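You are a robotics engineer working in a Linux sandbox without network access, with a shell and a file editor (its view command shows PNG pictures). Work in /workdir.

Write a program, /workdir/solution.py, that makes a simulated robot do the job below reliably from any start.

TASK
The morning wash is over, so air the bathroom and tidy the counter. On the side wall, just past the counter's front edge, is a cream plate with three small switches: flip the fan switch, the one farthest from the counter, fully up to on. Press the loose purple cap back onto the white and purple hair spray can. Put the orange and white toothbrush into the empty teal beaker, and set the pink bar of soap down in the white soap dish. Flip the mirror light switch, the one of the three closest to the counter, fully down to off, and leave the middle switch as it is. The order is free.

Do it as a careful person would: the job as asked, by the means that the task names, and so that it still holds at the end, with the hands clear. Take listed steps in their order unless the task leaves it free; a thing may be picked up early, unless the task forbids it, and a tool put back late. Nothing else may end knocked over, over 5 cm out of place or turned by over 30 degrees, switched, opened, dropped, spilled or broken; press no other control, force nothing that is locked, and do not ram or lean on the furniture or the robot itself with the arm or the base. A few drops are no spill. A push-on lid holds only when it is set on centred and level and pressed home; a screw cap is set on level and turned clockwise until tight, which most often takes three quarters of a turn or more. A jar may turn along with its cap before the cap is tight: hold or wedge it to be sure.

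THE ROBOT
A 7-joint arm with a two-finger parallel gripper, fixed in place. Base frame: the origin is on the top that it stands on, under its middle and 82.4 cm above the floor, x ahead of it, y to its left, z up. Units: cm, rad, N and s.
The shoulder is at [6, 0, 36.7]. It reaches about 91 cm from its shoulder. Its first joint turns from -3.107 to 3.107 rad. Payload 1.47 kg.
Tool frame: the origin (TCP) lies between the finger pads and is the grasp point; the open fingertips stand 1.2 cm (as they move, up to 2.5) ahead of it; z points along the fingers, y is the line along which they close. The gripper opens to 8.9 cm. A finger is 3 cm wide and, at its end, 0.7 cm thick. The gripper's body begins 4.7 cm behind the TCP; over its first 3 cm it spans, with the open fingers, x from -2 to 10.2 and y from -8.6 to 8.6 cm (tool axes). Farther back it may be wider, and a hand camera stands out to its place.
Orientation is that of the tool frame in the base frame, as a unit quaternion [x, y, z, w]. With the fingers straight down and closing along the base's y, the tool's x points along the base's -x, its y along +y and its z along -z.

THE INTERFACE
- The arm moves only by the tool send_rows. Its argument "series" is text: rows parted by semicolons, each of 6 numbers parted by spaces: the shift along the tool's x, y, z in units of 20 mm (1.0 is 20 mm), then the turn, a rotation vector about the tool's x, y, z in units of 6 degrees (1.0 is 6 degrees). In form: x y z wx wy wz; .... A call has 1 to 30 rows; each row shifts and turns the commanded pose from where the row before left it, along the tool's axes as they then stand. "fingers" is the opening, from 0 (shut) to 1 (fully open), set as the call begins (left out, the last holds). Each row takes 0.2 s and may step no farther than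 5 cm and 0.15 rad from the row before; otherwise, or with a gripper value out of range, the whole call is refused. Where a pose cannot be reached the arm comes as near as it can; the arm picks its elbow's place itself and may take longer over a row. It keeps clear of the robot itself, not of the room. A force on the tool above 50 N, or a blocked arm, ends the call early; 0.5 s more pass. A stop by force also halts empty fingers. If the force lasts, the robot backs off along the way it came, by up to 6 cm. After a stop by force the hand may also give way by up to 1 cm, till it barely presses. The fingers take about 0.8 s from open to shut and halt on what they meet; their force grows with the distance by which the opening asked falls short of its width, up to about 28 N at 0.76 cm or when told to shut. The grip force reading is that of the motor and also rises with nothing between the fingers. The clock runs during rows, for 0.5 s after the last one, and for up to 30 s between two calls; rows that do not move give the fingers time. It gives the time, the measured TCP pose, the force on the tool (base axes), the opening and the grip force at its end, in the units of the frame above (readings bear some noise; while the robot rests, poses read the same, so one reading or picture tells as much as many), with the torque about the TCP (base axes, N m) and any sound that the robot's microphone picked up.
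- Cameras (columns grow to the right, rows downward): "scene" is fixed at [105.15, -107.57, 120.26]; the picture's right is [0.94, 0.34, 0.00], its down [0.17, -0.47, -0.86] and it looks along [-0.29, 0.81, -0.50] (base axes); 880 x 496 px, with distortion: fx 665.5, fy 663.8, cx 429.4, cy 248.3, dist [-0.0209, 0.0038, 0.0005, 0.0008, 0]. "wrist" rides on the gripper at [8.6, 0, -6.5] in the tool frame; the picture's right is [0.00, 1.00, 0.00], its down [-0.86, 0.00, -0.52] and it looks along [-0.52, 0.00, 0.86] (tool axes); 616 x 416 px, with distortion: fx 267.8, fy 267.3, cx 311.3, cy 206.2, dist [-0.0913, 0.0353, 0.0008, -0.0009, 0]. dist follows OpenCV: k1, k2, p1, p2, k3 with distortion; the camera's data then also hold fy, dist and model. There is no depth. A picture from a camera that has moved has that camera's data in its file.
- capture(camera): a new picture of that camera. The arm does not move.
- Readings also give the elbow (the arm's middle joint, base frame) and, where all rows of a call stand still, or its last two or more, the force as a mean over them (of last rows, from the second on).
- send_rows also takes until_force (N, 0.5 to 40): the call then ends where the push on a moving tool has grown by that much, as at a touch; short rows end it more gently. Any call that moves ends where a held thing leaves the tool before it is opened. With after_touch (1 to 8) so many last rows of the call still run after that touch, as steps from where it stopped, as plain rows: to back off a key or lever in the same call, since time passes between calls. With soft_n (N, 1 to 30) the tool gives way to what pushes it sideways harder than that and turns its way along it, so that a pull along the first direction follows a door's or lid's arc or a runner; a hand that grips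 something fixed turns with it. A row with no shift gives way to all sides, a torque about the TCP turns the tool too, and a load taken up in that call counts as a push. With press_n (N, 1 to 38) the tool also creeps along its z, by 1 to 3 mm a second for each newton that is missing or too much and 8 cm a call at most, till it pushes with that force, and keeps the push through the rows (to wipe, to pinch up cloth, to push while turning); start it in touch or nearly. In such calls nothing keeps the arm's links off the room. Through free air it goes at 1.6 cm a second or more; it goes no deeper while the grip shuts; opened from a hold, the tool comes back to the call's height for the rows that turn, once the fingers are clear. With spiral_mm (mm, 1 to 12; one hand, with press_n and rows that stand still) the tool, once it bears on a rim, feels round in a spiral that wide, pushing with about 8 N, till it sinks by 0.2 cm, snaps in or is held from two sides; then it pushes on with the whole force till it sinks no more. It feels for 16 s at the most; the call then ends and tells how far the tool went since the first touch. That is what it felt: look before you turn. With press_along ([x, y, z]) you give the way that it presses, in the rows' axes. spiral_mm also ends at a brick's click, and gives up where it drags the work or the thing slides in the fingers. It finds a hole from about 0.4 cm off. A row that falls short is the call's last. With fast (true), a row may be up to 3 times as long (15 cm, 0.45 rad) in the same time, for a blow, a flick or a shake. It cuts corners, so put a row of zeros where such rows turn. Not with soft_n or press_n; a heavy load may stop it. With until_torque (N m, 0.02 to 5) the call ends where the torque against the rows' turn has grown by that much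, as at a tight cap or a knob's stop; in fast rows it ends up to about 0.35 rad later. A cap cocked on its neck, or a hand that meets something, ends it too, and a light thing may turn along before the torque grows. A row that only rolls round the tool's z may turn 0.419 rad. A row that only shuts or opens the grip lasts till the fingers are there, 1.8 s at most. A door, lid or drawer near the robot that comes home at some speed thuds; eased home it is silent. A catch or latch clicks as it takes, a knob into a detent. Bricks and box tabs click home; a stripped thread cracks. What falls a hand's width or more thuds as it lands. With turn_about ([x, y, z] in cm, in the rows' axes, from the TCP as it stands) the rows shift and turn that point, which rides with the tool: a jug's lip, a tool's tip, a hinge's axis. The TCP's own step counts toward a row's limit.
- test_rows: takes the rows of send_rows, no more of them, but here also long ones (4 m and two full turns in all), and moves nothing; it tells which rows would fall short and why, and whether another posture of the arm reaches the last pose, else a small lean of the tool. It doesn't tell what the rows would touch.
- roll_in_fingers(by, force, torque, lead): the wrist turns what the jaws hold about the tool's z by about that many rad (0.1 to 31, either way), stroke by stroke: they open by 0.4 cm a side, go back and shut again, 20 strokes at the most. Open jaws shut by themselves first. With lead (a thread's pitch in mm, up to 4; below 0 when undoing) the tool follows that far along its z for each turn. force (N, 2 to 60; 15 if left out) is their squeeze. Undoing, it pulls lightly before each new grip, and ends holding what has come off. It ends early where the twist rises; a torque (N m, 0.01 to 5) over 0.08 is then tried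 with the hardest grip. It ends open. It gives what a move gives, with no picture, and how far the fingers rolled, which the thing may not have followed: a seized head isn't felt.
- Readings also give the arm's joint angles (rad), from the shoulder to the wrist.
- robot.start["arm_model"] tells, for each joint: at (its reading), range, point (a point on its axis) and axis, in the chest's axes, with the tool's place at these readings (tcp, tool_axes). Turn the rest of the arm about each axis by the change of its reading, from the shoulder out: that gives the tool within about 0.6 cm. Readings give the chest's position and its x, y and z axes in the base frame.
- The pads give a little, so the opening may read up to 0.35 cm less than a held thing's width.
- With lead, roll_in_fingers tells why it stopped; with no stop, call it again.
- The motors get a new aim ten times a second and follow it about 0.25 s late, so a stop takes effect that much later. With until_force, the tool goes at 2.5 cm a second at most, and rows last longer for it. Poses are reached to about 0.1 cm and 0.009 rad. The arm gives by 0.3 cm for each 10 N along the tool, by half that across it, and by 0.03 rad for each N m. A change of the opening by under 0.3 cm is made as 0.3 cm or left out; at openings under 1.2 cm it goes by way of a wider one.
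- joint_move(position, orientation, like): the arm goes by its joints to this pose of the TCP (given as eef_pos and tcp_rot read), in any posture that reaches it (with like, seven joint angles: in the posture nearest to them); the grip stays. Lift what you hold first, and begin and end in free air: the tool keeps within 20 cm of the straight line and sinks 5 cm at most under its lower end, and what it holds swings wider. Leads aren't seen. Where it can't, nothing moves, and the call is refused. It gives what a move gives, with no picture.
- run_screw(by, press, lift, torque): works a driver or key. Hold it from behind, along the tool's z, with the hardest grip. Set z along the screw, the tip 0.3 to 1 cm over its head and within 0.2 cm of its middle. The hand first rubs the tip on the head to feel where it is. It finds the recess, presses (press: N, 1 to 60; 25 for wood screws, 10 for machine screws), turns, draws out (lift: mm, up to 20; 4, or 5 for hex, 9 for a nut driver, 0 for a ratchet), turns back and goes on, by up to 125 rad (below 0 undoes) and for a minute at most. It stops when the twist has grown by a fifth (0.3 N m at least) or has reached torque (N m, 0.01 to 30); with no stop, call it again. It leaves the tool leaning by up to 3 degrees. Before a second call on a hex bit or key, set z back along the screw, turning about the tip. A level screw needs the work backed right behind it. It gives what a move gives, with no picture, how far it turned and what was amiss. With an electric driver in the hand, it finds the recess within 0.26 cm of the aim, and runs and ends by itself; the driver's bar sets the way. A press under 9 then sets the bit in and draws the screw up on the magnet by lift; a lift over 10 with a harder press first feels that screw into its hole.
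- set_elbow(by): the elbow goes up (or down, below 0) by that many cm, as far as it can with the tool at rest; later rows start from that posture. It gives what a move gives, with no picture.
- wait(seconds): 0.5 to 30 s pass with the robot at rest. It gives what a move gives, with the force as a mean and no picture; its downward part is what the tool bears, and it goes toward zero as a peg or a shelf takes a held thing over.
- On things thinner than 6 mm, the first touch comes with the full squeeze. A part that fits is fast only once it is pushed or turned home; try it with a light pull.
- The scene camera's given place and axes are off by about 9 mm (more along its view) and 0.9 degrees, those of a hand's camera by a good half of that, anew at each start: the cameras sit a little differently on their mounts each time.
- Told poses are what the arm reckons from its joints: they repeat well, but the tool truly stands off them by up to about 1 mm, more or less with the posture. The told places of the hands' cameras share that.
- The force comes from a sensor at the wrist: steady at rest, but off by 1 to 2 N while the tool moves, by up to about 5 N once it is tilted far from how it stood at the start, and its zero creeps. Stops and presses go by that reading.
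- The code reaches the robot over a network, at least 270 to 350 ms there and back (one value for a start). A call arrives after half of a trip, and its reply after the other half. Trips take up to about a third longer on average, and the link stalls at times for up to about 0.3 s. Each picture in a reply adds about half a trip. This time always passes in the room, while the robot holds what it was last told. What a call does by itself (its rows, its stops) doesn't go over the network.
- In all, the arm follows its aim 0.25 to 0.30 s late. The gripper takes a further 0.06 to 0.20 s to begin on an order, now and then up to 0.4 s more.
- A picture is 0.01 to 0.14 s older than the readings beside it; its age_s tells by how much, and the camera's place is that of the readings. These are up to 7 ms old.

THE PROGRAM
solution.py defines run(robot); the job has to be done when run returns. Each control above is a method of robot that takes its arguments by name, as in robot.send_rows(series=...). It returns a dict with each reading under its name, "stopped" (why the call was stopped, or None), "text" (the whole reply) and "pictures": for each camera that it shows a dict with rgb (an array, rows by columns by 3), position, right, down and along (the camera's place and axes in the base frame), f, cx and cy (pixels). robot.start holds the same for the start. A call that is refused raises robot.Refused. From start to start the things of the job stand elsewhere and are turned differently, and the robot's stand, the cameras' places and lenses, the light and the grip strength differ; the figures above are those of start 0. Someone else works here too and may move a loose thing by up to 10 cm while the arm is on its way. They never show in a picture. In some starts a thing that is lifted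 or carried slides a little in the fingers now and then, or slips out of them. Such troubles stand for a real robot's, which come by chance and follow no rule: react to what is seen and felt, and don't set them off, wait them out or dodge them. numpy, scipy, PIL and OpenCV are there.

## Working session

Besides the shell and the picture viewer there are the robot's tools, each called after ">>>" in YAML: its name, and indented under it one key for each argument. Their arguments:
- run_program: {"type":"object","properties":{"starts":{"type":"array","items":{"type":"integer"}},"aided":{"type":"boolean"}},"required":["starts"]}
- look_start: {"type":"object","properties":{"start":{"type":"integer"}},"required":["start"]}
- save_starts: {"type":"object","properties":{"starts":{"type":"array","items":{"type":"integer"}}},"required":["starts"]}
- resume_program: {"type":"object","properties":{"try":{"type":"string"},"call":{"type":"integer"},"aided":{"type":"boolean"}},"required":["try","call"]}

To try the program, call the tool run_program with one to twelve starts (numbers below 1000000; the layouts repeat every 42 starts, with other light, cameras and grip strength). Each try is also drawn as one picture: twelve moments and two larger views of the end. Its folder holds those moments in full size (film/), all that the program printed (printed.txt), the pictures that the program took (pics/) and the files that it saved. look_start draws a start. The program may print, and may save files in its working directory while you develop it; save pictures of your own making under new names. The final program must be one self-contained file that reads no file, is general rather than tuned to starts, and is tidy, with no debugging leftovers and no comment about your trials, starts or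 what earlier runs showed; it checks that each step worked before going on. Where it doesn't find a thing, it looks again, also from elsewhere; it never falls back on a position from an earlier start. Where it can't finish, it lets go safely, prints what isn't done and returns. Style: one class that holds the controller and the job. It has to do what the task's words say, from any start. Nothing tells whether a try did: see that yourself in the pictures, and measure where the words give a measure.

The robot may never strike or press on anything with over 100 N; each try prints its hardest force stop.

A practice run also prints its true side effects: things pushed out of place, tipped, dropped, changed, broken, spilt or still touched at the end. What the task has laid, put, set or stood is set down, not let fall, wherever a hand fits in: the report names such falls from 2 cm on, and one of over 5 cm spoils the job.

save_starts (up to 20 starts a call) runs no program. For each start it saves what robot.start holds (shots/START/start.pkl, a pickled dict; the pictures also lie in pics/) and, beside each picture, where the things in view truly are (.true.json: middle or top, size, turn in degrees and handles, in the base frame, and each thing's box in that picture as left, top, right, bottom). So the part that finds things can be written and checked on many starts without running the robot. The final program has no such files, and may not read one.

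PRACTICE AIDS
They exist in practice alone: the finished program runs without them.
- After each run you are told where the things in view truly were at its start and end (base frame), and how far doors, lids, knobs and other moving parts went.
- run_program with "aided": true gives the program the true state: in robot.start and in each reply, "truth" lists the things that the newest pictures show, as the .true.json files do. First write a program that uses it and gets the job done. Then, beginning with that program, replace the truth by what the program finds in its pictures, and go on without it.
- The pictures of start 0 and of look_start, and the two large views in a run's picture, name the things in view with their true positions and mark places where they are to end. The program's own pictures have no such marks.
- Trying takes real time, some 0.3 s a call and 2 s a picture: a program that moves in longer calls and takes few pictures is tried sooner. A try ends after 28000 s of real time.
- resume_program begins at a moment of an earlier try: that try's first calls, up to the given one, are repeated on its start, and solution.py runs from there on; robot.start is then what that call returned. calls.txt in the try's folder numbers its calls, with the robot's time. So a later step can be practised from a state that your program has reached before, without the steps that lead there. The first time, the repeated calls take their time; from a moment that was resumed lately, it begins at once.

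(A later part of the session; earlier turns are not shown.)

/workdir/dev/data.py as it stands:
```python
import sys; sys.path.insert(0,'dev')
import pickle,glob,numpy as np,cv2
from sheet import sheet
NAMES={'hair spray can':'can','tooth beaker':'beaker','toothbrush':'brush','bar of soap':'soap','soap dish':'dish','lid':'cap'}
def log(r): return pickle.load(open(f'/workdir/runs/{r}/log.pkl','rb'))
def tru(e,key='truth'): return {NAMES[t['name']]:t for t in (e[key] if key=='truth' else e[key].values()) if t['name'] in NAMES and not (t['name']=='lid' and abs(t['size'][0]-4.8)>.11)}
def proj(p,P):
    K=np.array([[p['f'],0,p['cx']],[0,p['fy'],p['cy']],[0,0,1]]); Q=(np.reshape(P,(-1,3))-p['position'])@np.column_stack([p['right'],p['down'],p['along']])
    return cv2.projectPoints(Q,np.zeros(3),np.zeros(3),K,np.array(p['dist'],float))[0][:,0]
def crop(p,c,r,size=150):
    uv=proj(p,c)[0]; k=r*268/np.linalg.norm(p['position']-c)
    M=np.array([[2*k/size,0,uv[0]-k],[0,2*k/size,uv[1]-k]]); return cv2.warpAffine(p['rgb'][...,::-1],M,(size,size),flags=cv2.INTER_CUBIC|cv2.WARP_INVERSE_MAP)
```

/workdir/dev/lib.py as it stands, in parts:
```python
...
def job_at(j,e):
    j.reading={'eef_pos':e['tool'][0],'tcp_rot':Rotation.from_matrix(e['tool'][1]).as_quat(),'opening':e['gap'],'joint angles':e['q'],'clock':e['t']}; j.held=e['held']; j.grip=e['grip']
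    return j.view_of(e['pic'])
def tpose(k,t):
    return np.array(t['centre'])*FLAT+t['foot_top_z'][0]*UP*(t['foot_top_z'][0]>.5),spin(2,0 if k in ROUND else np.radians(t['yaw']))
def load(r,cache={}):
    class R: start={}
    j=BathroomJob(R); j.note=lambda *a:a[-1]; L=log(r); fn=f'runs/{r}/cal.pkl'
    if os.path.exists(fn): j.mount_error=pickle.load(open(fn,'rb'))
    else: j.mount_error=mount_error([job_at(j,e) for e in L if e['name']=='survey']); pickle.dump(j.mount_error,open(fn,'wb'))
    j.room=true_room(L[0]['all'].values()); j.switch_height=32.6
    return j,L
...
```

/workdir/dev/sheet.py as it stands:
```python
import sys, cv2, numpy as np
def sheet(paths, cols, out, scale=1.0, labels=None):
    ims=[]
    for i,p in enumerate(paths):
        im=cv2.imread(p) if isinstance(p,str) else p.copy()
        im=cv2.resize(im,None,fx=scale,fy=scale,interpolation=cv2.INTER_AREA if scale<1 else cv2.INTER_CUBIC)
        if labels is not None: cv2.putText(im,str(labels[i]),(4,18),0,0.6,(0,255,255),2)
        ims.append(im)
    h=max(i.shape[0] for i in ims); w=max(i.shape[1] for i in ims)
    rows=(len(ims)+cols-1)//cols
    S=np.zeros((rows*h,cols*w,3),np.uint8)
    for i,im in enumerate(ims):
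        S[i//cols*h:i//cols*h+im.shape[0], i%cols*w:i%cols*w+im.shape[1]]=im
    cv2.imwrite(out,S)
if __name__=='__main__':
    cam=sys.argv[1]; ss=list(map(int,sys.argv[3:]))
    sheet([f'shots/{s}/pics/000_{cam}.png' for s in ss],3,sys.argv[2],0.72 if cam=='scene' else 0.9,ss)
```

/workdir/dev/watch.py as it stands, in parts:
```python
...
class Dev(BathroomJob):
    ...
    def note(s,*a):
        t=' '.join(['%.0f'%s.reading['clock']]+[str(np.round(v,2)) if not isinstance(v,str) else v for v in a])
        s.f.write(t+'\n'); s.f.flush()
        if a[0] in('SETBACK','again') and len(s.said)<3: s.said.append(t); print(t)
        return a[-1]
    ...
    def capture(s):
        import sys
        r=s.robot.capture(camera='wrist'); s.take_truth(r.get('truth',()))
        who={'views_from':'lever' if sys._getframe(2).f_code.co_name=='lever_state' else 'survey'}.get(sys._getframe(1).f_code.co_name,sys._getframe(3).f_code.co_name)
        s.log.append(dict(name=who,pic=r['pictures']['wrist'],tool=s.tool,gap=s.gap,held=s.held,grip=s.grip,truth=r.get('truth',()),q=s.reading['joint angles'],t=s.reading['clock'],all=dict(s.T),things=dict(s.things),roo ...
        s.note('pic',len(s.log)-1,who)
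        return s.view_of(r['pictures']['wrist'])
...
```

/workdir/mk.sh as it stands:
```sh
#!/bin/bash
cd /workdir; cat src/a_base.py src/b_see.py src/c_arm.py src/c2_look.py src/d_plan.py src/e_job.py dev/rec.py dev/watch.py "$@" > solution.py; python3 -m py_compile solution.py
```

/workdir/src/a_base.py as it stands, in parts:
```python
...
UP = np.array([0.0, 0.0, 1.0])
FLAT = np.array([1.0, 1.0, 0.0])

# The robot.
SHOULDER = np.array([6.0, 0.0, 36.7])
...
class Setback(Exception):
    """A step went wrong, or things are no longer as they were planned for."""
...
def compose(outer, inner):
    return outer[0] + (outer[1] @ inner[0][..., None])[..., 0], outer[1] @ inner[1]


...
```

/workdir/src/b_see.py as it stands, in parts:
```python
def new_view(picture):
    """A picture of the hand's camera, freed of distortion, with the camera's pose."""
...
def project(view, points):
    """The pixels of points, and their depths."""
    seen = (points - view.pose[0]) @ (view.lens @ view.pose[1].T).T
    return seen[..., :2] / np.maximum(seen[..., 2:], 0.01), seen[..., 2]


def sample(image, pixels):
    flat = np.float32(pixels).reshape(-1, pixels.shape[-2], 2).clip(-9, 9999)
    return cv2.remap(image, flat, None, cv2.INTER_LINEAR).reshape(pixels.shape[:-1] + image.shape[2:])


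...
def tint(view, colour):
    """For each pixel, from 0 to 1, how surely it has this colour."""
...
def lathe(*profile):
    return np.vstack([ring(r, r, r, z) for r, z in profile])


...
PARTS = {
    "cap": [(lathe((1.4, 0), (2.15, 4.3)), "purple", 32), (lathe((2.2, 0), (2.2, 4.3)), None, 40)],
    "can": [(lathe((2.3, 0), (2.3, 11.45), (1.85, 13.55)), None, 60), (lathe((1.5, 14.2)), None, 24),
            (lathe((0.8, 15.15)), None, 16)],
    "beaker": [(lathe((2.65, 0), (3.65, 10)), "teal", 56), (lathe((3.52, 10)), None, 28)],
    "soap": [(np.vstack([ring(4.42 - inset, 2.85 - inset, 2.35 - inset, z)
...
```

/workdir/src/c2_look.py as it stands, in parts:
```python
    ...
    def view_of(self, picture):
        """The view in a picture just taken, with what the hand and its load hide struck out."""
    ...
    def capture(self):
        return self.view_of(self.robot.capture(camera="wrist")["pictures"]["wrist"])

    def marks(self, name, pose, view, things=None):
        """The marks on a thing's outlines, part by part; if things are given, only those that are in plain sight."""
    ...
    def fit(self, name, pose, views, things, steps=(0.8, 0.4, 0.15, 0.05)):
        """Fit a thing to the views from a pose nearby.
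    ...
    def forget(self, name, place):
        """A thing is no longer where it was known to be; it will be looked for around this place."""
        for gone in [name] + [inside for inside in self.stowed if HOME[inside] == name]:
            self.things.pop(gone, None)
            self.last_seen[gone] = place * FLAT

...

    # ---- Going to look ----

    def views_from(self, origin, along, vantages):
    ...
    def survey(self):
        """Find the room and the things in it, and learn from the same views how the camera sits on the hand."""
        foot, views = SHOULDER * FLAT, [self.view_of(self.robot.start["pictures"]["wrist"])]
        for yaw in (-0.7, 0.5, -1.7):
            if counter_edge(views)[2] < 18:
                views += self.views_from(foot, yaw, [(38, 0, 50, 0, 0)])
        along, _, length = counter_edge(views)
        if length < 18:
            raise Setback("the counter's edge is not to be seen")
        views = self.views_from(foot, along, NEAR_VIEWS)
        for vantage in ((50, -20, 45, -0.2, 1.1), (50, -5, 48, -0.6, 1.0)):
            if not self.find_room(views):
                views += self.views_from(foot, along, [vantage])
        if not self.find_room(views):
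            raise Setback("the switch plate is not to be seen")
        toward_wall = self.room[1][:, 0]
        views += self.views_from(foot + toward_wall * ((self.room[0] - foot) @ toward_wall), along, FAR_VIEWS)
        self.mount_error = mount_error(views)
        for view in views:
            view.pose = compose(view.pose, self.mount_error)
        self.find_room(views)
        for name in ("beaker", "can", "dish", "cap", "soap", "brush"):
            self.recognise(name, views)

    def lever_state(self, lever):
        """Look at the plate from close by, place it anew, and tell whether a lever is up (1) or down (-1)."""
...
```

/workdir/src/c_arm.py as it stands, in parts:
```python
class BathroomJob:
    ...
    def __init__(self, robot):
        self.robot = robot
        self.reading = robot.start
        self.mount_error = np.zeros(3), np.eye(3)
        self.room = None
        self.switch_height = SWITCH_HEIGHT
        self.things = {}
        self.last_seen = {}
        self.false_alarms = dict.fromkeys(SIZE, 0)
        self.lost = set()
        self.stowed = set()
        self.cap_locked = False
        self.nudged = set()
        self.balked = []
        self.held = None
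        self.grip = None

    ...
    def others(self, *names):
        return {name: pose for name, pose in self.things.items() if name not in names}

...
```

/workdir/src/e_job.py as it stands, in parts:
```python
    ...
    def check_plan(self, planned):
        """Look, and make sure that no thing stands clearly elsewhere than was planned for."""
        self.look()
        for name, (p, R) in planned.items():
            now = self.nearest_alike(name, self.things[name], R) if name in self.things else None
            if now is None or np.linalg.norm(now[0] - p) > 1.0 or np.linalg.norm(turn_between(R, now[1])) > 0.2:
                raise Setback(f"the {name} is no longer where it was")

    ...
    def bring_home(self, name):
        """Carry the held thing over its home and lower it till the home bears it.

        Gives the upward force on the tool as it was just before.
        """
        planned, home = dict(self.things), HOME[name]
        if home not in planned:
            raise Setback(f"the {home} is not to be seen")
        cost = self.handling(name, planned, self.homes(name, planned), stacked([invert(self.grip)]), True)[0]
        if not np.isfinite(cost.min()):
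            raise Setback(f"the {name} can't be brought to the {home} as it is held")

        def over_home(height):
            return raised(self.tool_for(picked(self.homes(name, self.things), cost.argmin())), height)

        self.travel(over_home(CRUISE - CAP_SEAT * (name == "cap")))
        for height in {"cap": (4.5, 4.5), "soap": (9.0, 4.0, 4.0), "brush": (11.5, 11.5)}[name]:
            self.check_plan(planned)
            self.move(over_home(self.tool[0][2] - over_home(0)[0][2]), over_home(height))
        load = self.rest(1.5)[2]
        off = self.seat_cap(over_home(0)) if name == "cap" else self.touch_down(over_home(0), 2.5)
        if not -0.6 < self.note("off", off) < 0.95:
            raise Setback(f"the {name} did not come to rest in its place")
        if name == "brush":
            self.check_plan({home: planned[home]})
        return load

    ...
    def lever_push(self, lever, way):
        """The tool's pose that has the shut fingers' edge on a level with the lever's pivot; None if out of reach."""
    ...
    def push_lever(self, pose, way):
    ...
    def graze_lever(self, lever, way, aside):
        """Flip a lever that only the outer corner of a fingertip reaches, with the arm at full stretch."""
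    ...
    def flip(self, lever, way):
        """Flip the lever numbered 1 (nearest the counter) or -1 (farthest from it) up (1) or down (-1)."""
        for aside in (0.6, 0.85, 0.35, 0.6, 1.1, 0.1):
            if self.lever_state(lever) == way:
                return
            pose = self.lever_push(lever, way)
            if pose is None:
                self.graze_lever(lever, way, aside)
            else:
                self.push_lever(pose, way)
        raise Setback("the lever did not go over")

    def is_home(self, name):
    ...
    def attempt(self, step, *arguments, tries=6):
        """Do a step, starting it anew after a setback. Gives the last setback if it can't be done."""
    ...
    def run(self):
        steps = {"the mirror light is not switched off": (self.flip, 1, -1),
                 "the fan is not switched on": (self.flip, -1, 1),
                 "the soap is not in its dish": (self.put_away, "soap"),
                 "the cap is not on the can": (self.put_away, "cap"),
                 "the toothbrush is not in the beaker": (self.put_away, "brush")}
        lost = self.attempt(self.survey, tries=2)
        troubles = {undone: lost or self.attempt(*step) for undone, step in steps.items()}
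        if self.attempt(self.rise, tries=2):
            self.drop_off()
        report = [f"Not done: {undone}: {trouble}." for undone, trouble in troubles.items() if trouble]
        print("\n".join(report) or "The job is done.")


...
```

View /workdir/view/a.png

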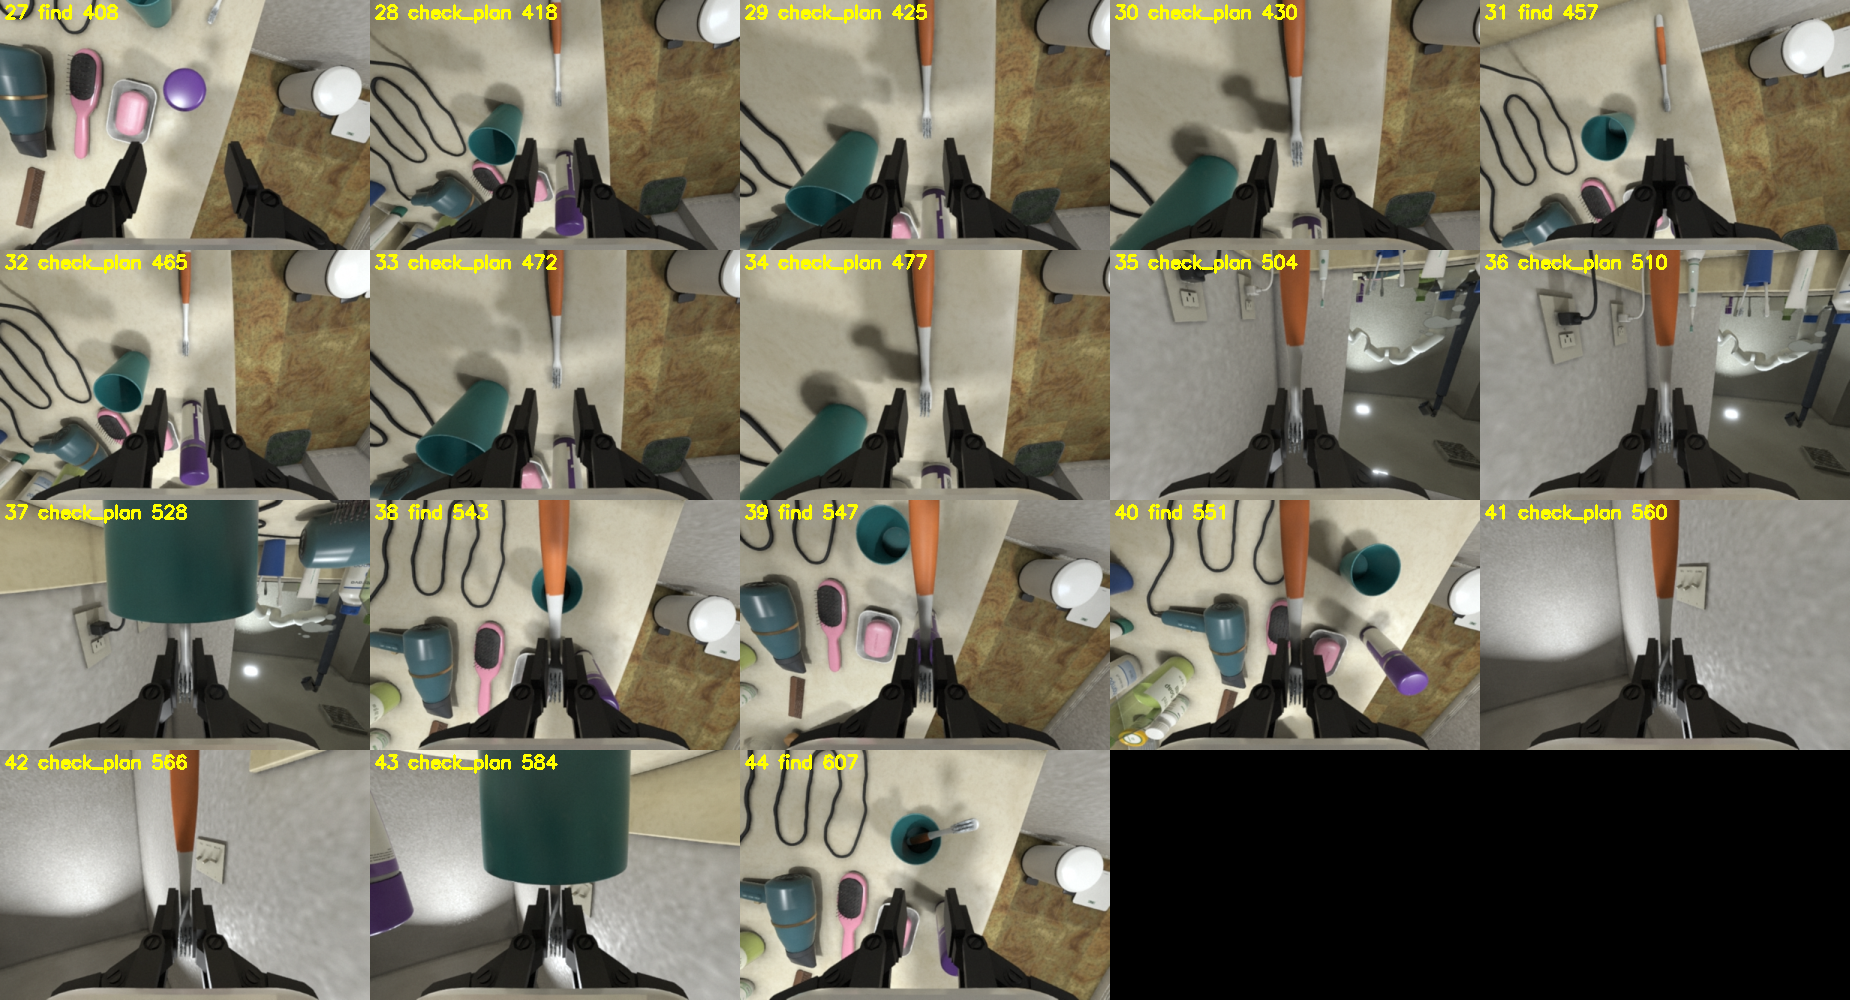

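```bash
cd /workdir; for s in 14 17 26 21 12 57 4 32; do echo -n "$s: "; awk '/ off /{o=$0;n=0} {n++} /look beaker/&&n<6&&o{print o" | "$0; o=""}' runs/029_start$s/notes.txt | tail -2 | tr '\n' ';'; echo; done; cat > dev/r5.py <<'E'
from lib import *
j,L=load('029_start14'); ims=[]
for i in (37,43):
    e=L[i]; v=job_at(j,e); j.things=dict(e['things']); t=tpose('beaker',tru(e,'all')['beaker'])
    pose,q,sh=j.fit('beaker',e['things']['beaker'],[v],j.others('beaker')); print(q,sh,pose[0]-t[0],v.pose[0]-t[0])
    for P in (t,pose):
        im=v.rgb[...,::-1].copy(); im[v.clear==0]//=2; im[...,2]=np.maximum(im[...,2],np.uint8(100*tint(v,'teal')))
        for pts,n,col in j.marks('beaker',P,v,j.others('beaker')):
            for p in project(v,P[0]+pts@P[1].T)[0]: cv2.circle(im,np.int32(p).tolist(),2,(0,255,0) if col else (0,255,255),-1)
        ims.append(im[:300])
cv2.imwrite('view/a.png',np.vstack([np.hstack(ims[:2]),np.hstack(ims[2:])]))
E
python3 dev/r5.py
```

```text
14: 382 off 0.02 | 408 look beaker 0.69 0.27 [ 0.05 -0.1   0.  ];528 off 0.03 | 528 look beaker 0.47 0.48 [ 0.25 -0.4   0.  ];
17: 440 off 0.11 | 467 look beaker 0.9 0.75 [0.   0.05 0.  ];537 off 0.13 | 537 look beaker 0.0 0.0 [0. 0. 0.];
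26: 382 off 0.13 | 410 look beaker 0.98 0.49 [-0.1  0.   0. ];482 off 0.13 | 482 look beaker 0.7 0.46 [0.15 0.2  0.  ];
21: 324 off 0.07 | 353 look beaker 0.97 0.38 [-0.05  0.05  0.  ];535 off 0.14 | 535 look beaker 1.05 0.13 [0.2 0.  0. ];
12: 334 off 0.07 | 362 look beaker 0.83 0.7 [0.   0.05 0.  ];437 off 0.2 | 437 look beaker 0.0 0.0 [0. 0. 0.];
57: 
4: 408 off 0.06 | 436 look beaker 0.99 0.57 [0.   0.05 0.  ];509 off -0.0 | 509 look beaker 0.8 0.64 [0.25 0.4  0.  ];
32: 451 off 0.06 | 482 look beaker 0.95 1.0 [0.   0.05 0.  ];558 off 0.13 | 558 look beaker 0.85 0.65 [-0.3  0.1  0. ];
0.3941801391369052 0.4642857142857143 [ 0.28 -0.31  0.  ] [ 3.97 -7.47  8.54]
0.5034127652915674 0.47619047619047616 [-0.41  0.36  0.  ] [-8.03  3.09  8.09]
```

View /workdir/view/a.png

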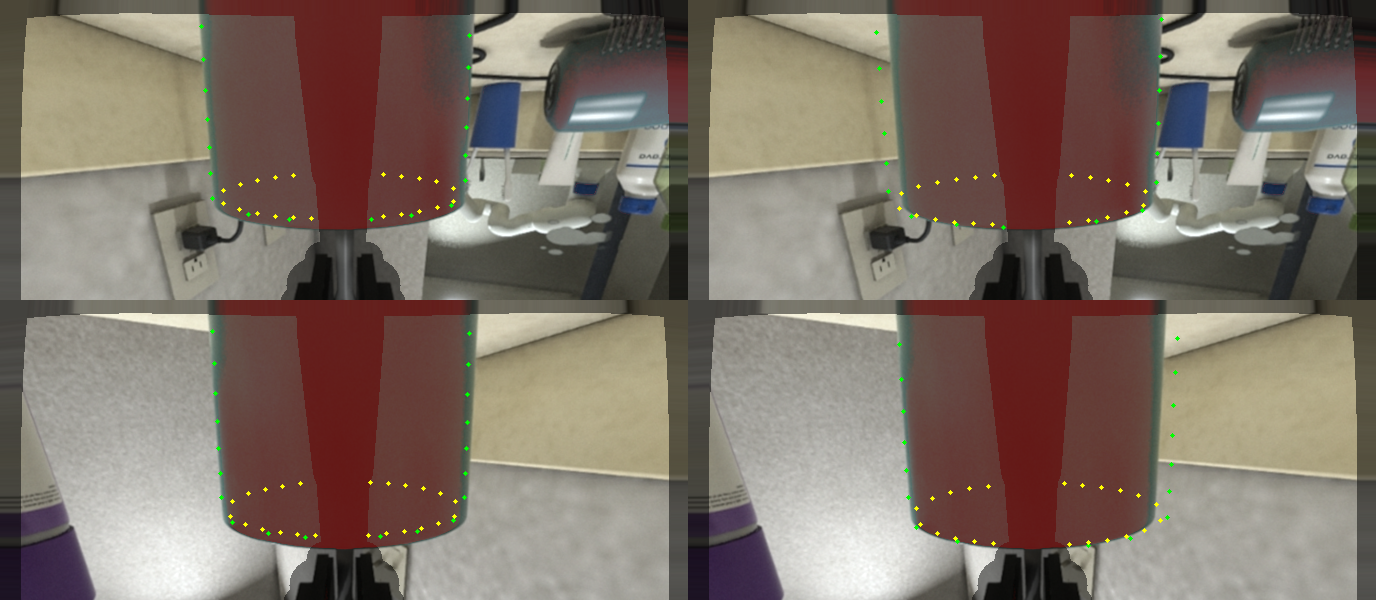

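```bash
cd /workdir; cat > dev/r6.py <<'E'
from lib import *
ims=[]
for r in sorted(glob.glob('runs/029_start*')):
    r=r[5:]; j,L=load(r); j.mount_error=L[-1]['mount']
    for i,e in enumerate(L):
        if e['held']=='brush' and e['name']=='check_plan' and compose(e['tool'],e['grip'])[1][2,0]>.7 and 'beaker' in e['things']:
            v=job_at(j,e); b=e['things']['beaker']; o=[]
            for d in ((0,0,0),(4,0,0),(-4,0,0),(0,4,0),(0,-4,0)):
                px,dep=project(v,b[0]+d+lathe(*[(2.2+.1*z,z) for z in range(1,10)]))
                s=(sample(v.clear,px)>0)&(dep>1); o.append('%d %.2f'%(s.sum(),sample(tint(v,'teal'),px)[s].mean() if s.any() else -1))
            print(r,i,'z %.1f'%e['tool'][0][2],e['tool'][1][2],' | '.join(o))
            if e['tool'][0][2]<20: ims.append(v.rgb[...,::-1])
sheet(ims,5,'view/a.png',.5,['']*len(ims))
E
python3 dev/r6.py
```

```text
029_start12 27 z 34.3 [ 0.99 -0.    0.15] 0 -1.00 | 0 -1.00 | 0 -1.00 | 0 -1.00 | 0 -1.00
029_start12 28 z 26.9 [ 0.99 -0.    0.15] 0 -1.00 | 0 -1.00 | 0 -1.00 | 0 -1.00 | 0 -1.00
029_start12 29 z 15.5 [0.99 0.   0.15] 0 -1.00 | 2 0.00 | 0 -1.00 | 0 -1.00 | 0 -1.00
029_start14 35 z 34.1 [-0.98  0.   -0.2 ] 0 -1.00 | 0 -1.00 | 0 -1.00 | 0 -1.00 | 0 -1.00
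029_start14 36 z 26.5 [-0.98 -0.01 -0.2 ] 0 -1.00 | 0 -1.00 | 0 -1.00 | 0 -1.00 | 0 -1.00
029_start14 37 z 15.1 [-0.98 -0.   -0.21] 96 0.98 | 74 0.49 | 120 0.49 | 91 1.00 | 61 0.60
029_start14 41 z 34.0 [-0.98  0.   -0.2 ] 0 -1.00 | 0 -1.00 | 0 -1.00 | 0 -1.00 | 0 -1.00
029_start14 42 z 26.6 [-0.98  0.   -0.2 ] 0 -1.00 | 0 -1.00 | 0 -1.00 | 0 -1.00 | 0 -1.00
029_start14 43 z 14.7 [-0.98 -0.   -0.2 ] 108 1.00 | 96 1.00 | 77 0.57 | 118 0.45 | 127 0.46
029_start17 38 z 34.0 [ 0.98 -0.   -0.2 ] 0 -1.00 | 0 -1.00 | 0 -1.00 | 0 -1.00 | 0 -1.00
029_start17 39 z 26.5 [ 0.98 -0.   -0.19] 0 -1.00 | 0 -1.00 | 0 -1.00 | 0 -1.00 | 0 -1.00
029_start17 40 z 15.2 [ 0.98 -0.   -0.2 ] 0 -1.00 | 0 -1.00 | 0 -1.00 | 24 0.00 | 38 0.00
029_start21 36 z 33.8 [ 0.85  0.   -0.52] 4 1.00 | 0 -1.00 | 0 -1.00 | 0 -1.00 | 0 -1.00
029_start21 37 z 26.3 [ 0.85  0.   -0.52] 5 1.00 | 0 -1.00 | 7 0.00 | 4 0.00 | 14 0.00
029_start21 38 z 15.0 [ 0.85  0.   -0.52] 2 0.83 | 21 0.00 | 3 0.00 | 83 0.01 | 91 0.01
029_start26 31 z 33.1 [-0.98  0.   -0.2 ] 0 -1.00 | 0 -1.00 | 0 -1.00 | 0 -1.00 | 0 -1.00
029_start26 32 z 25.6 [-0.98 -0.   -0.2 ] 0 -1.00 | 0 -1.00 | 0 -1.00 | 0 -1.00 | 0 -1.00
029_start26 33 z 14.2 [-0.98  0.   -0.2 ] 112 1.00 | 83 0.45 | 124 0.54 | 57 0.53 | 103 0.97
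029_start32 42 z 34.1 [-0.75 -0.   -0.66] 0 -1.00 | 0 -1.00 | 0 -1.00 | 0 -1.00 | 0 -1.00
029_start32 43 z 26.7 [-0.75  0.01 -0.66] 0 -1.00 | 0 -1.00 | 22 0.23 | 8 0.12 | 0 -1.00
029_start32 44 z 15.3 [-0.75 -0.01 -0.66] 167 0.98 | 82 0.55 | 143 1.00 | 219 0.38 | 187 0.40
029_start4 35 z 33.8 [-0.85 -0.   -0.52] 0 -1.00 | 0 -1.00 | 0 -1.00 | 0 -1.00 | 0 -1.00
029_start4 36 z 26.3 [-0.85 -0.   -0.52] 0 -1.00 | 0 -1.00 | 0 -1.00 | 8 0.00 | 0 -1.00
029_start4 37 z 14.8 [-0.85 -0.   -0.52] 172 0.97 | 227 0.41 | 219 0.37 | 147 1.00 | 113 0.44
029_start57 51 z 33.9 [ 0.85 -0.   -0.52] 0 -1.00 | 0 -1.00 | 0 -1.00 | 0 -1.00 | 0 -1.00
029_start57 52 z 26.4 [ 0.85 -0.   -0.52] 0 -1.00 | 0 -1.00 | 0 -1.00 | 0 -1.00 | 5 0.00
029_start57 53 z 14.6 [ 0.86 -0.   -0.52] 0 -1.00 | 86 0.30 | 11 0.00 | 18 0.10 | 114 0.00
```

View /workdir/view/a.png

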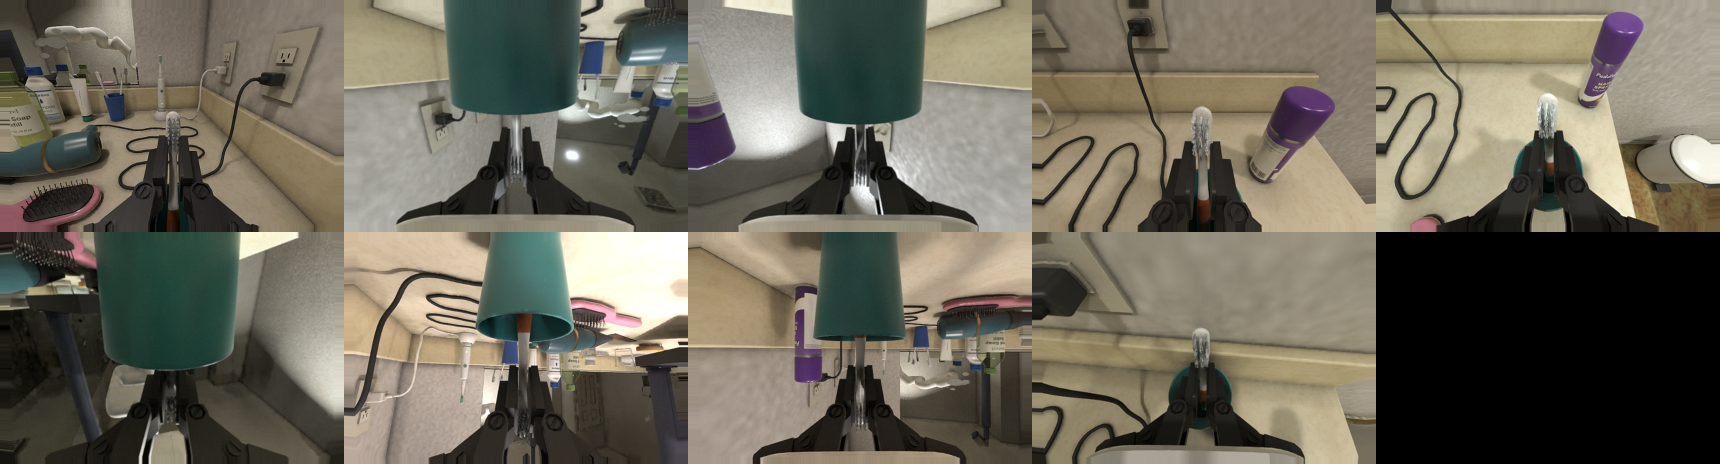

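```bash
cd /workdir; grep -h "T MOVED" runs/02[3-9]*/notes.txt | awk '{gsub(/[\[\]]/," "); if ($5*$5+$6*$6>9 && $7*$7<1) print}' | cut -c1-100 | sed -E 's/ +/ /g' | head -30; cat > dev/r6.py <<'E'
from lib import *
ims=[]
for r in sorted(glob.glob('runs/029_start*')):
    r=r[5:]; j,L=load(r); j.mount_error=L[-1]['mount']
    for i,e in enumerate(L):
        if e['held']=='brush' and e['name']=='check_plan' and compose(e['tool'],e['grip'])[1][2,0]>.7 and 'beaker' in e['things'] and e['tool'][0][2]<20:
            v=job_at(j,e); b=e['things']['beaker']; w=new_view(e['pic'])
            px,dep=project(v,b[0]+PARTS['beaker'][0][0]); m=cv2.fillConvexPoly(np.zeros_like(v.clear),cv2.convexHull(np.int32(px.clip(-3000,3000))),1)*w.clear
            t=tint(v,'teal')>.5; w2=job_at(j,L[i-1]); t2=tint(w2,'teal')>.5
            print(r,i,m.sum(),(t&(m>0)).sum(),(t2&(m>0)).sum(),dep.min().round(1))
            if e['tool'][1][2,0]>0:
                im=np.uint8(255*(v.rgb[...,::-1]/255.)**.6); im[t&(m>0)]=(0,0,255); cv2.drawContours(im,cv2.findContours(m,0,1)[0],-1,(0,255,0)); ims.append(im[200:,220:470])
sheet(ims,4,'view/a.png',1.7,['']*len(ims))
E
python3 dev/r6.py
```

```text
217 T MOVED soap -8.8 6.6 0. tilt 0 tcp -14.44 8.54 22.51 
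257 T MOVED soap 4.6 7.5 0. tilt 0 tcp 0.08 -0.12 5.39 
213 T MOVED soap 4.3 4.7 0. tilt 11 tcp 11.05 14.9 21.47 
174 T MOVED soap -1.4 -8.9 0. tilt 0 tcp 0. 0.11 5.46 
246 T MOVED soap 1.8 3.8 0. tilt 0 tcp 1.85 15.18 21.46 
029_start12 29 10127 1368 0 8.7
029_start14 37 51151 50950 50 2.9
029_start14 43 53999 53882 0 3.0
029_start17 40 14766 974 353 9.2
029_start21 38 16329 3719 786 12.6
029_start26 33 65375 65153 0 2.5
029_start32 44 33215 30305 2764 7.0
029_start4 37 32561 30852 0 7.6
029_start57 53 16372 2217 570 12.6
```

View /workdir/view/a.png

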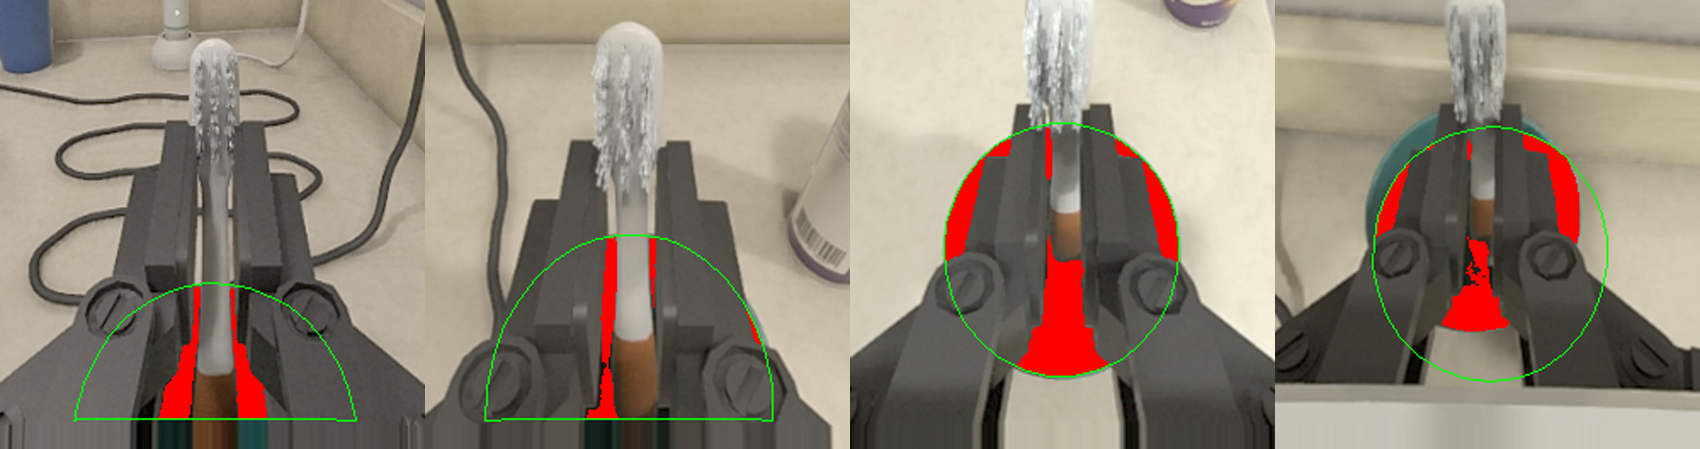

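```bash
cd /workdir; python3 - <<'E'
def sub(p,a,b):
    s=open(p).read(); assert s.count(a)==1,(p,a,s.count(a)); open(p,'w').write(s.replace(a,b))
sub('src/c2_look.py','''    # ---- Going to look ----
''','''    def check_beaker(self):
        """Make sure that the beaker's colour shows between the fingers, where it is to surround the held brush."""
        view, place = self.capture(), self.things["beaker"][0]
        hull = cv2.convexHull(np.int32(project(view, place + PARTS["beaker"][0][0])[0].clip(-3000, 3000)))
        teal = tint(view, "teal") * cv2.fillConvexPoly(np.zeros_like(view.clear), hull, 1)
        middle = int(view.lens[0, 2])
        if self.note("teal", teal[:, middle - 25:middle + 25].sum()) < 200 and not self.false_alarms["beaker"]:
            self.forget("beaker", place)
            raise Setback("the beaker is no longer where it was")

    # ---- Going to look ----
''')
sub('src/e_job.py','self.check_plan({home: planned[home]})','self.check_beaker()')
sub('src/c2_look.py','''        foot, views = SHOULDER * FLAT, [self.view_of(self.robot.start["pictures"]["wrist"])]
''','''        self.mount_error = NO_CHANGE
        foot, views = SHOULDER * FLAT, [self.capture()]
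''')
sub('src/c_arm.py','self.mount_error = np.zeros(3), np.eye(3)','self.mount_error = NO_CHANGE')
sub('src/a_base.py','FLAT = np.array([1.0, 1.0, 0.0])\n','FLAT = np.array([1.0, 1.0, 0.0])\nNO_CHANGE = np.zeros(3), np.eye(3)\n')
sub('src/e_job.py','''        for aside in (0.6, 0.85, 0.35, 0.6, 1.1, 0.1):
            if self.lever_state(lever) == way:
                return
            pose = self.lever_push(lever, way)
            if pose is None:
                self.graze_lever(lever, way, aside)
            else:
                self.push_lever(pose, way)
        raise Setback("the lever did not go over")
''','''        asides = [0.1, 1.1, 0.6, 0.35, 0.85, 0.6]
        while self.lever_state(lever) != way:
            if not asides:
                raise Setback("the lever did not go over")
            pose, aside = self.lever_push(lever, way), asides.pop()
            if pose is None:
                self.graze_lever(lever, way, aside)
            else:
                self.push_lever(pose, way)
''')
sub('src/e_job.py','''        troubles = {undone: lost or self.attempt(*step) for undone, step in steps.items()}
''','''        troubles = {undone: lost or self.attempt(*step) for undone, step in steps.items()}
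        # Once more: the other steps may have made room for one that failed, or a thing may have been disturbed since.
        for undone, step in steps.items():
            if not lost and step[0] == self.put_away:
                troubles[undone] = self.attempt(*step, tries=3)
''')
sub('dev/watch.py',"who={'views_from':","who={'survey':'start','check_beaker':'check_beaker','views_from':")
E
./mk.sh; grep -n "def view_of" -A3 solution.py | head -5; grep -n "def capture" -A2 src/c2_look.py
```

```text
614:    def view_of(self, picture):
615-        """The view in a picture just taken, with what the hand and its load hide struck out."""
616-        view = new_view(picture)
617-        view.pose = compose(view.pose, self.mount_error)
18:    def capture(self):
19-        return self.view_of(self.robot.capture(camera="wrist")["pictures"]["wrist"])
20-
```

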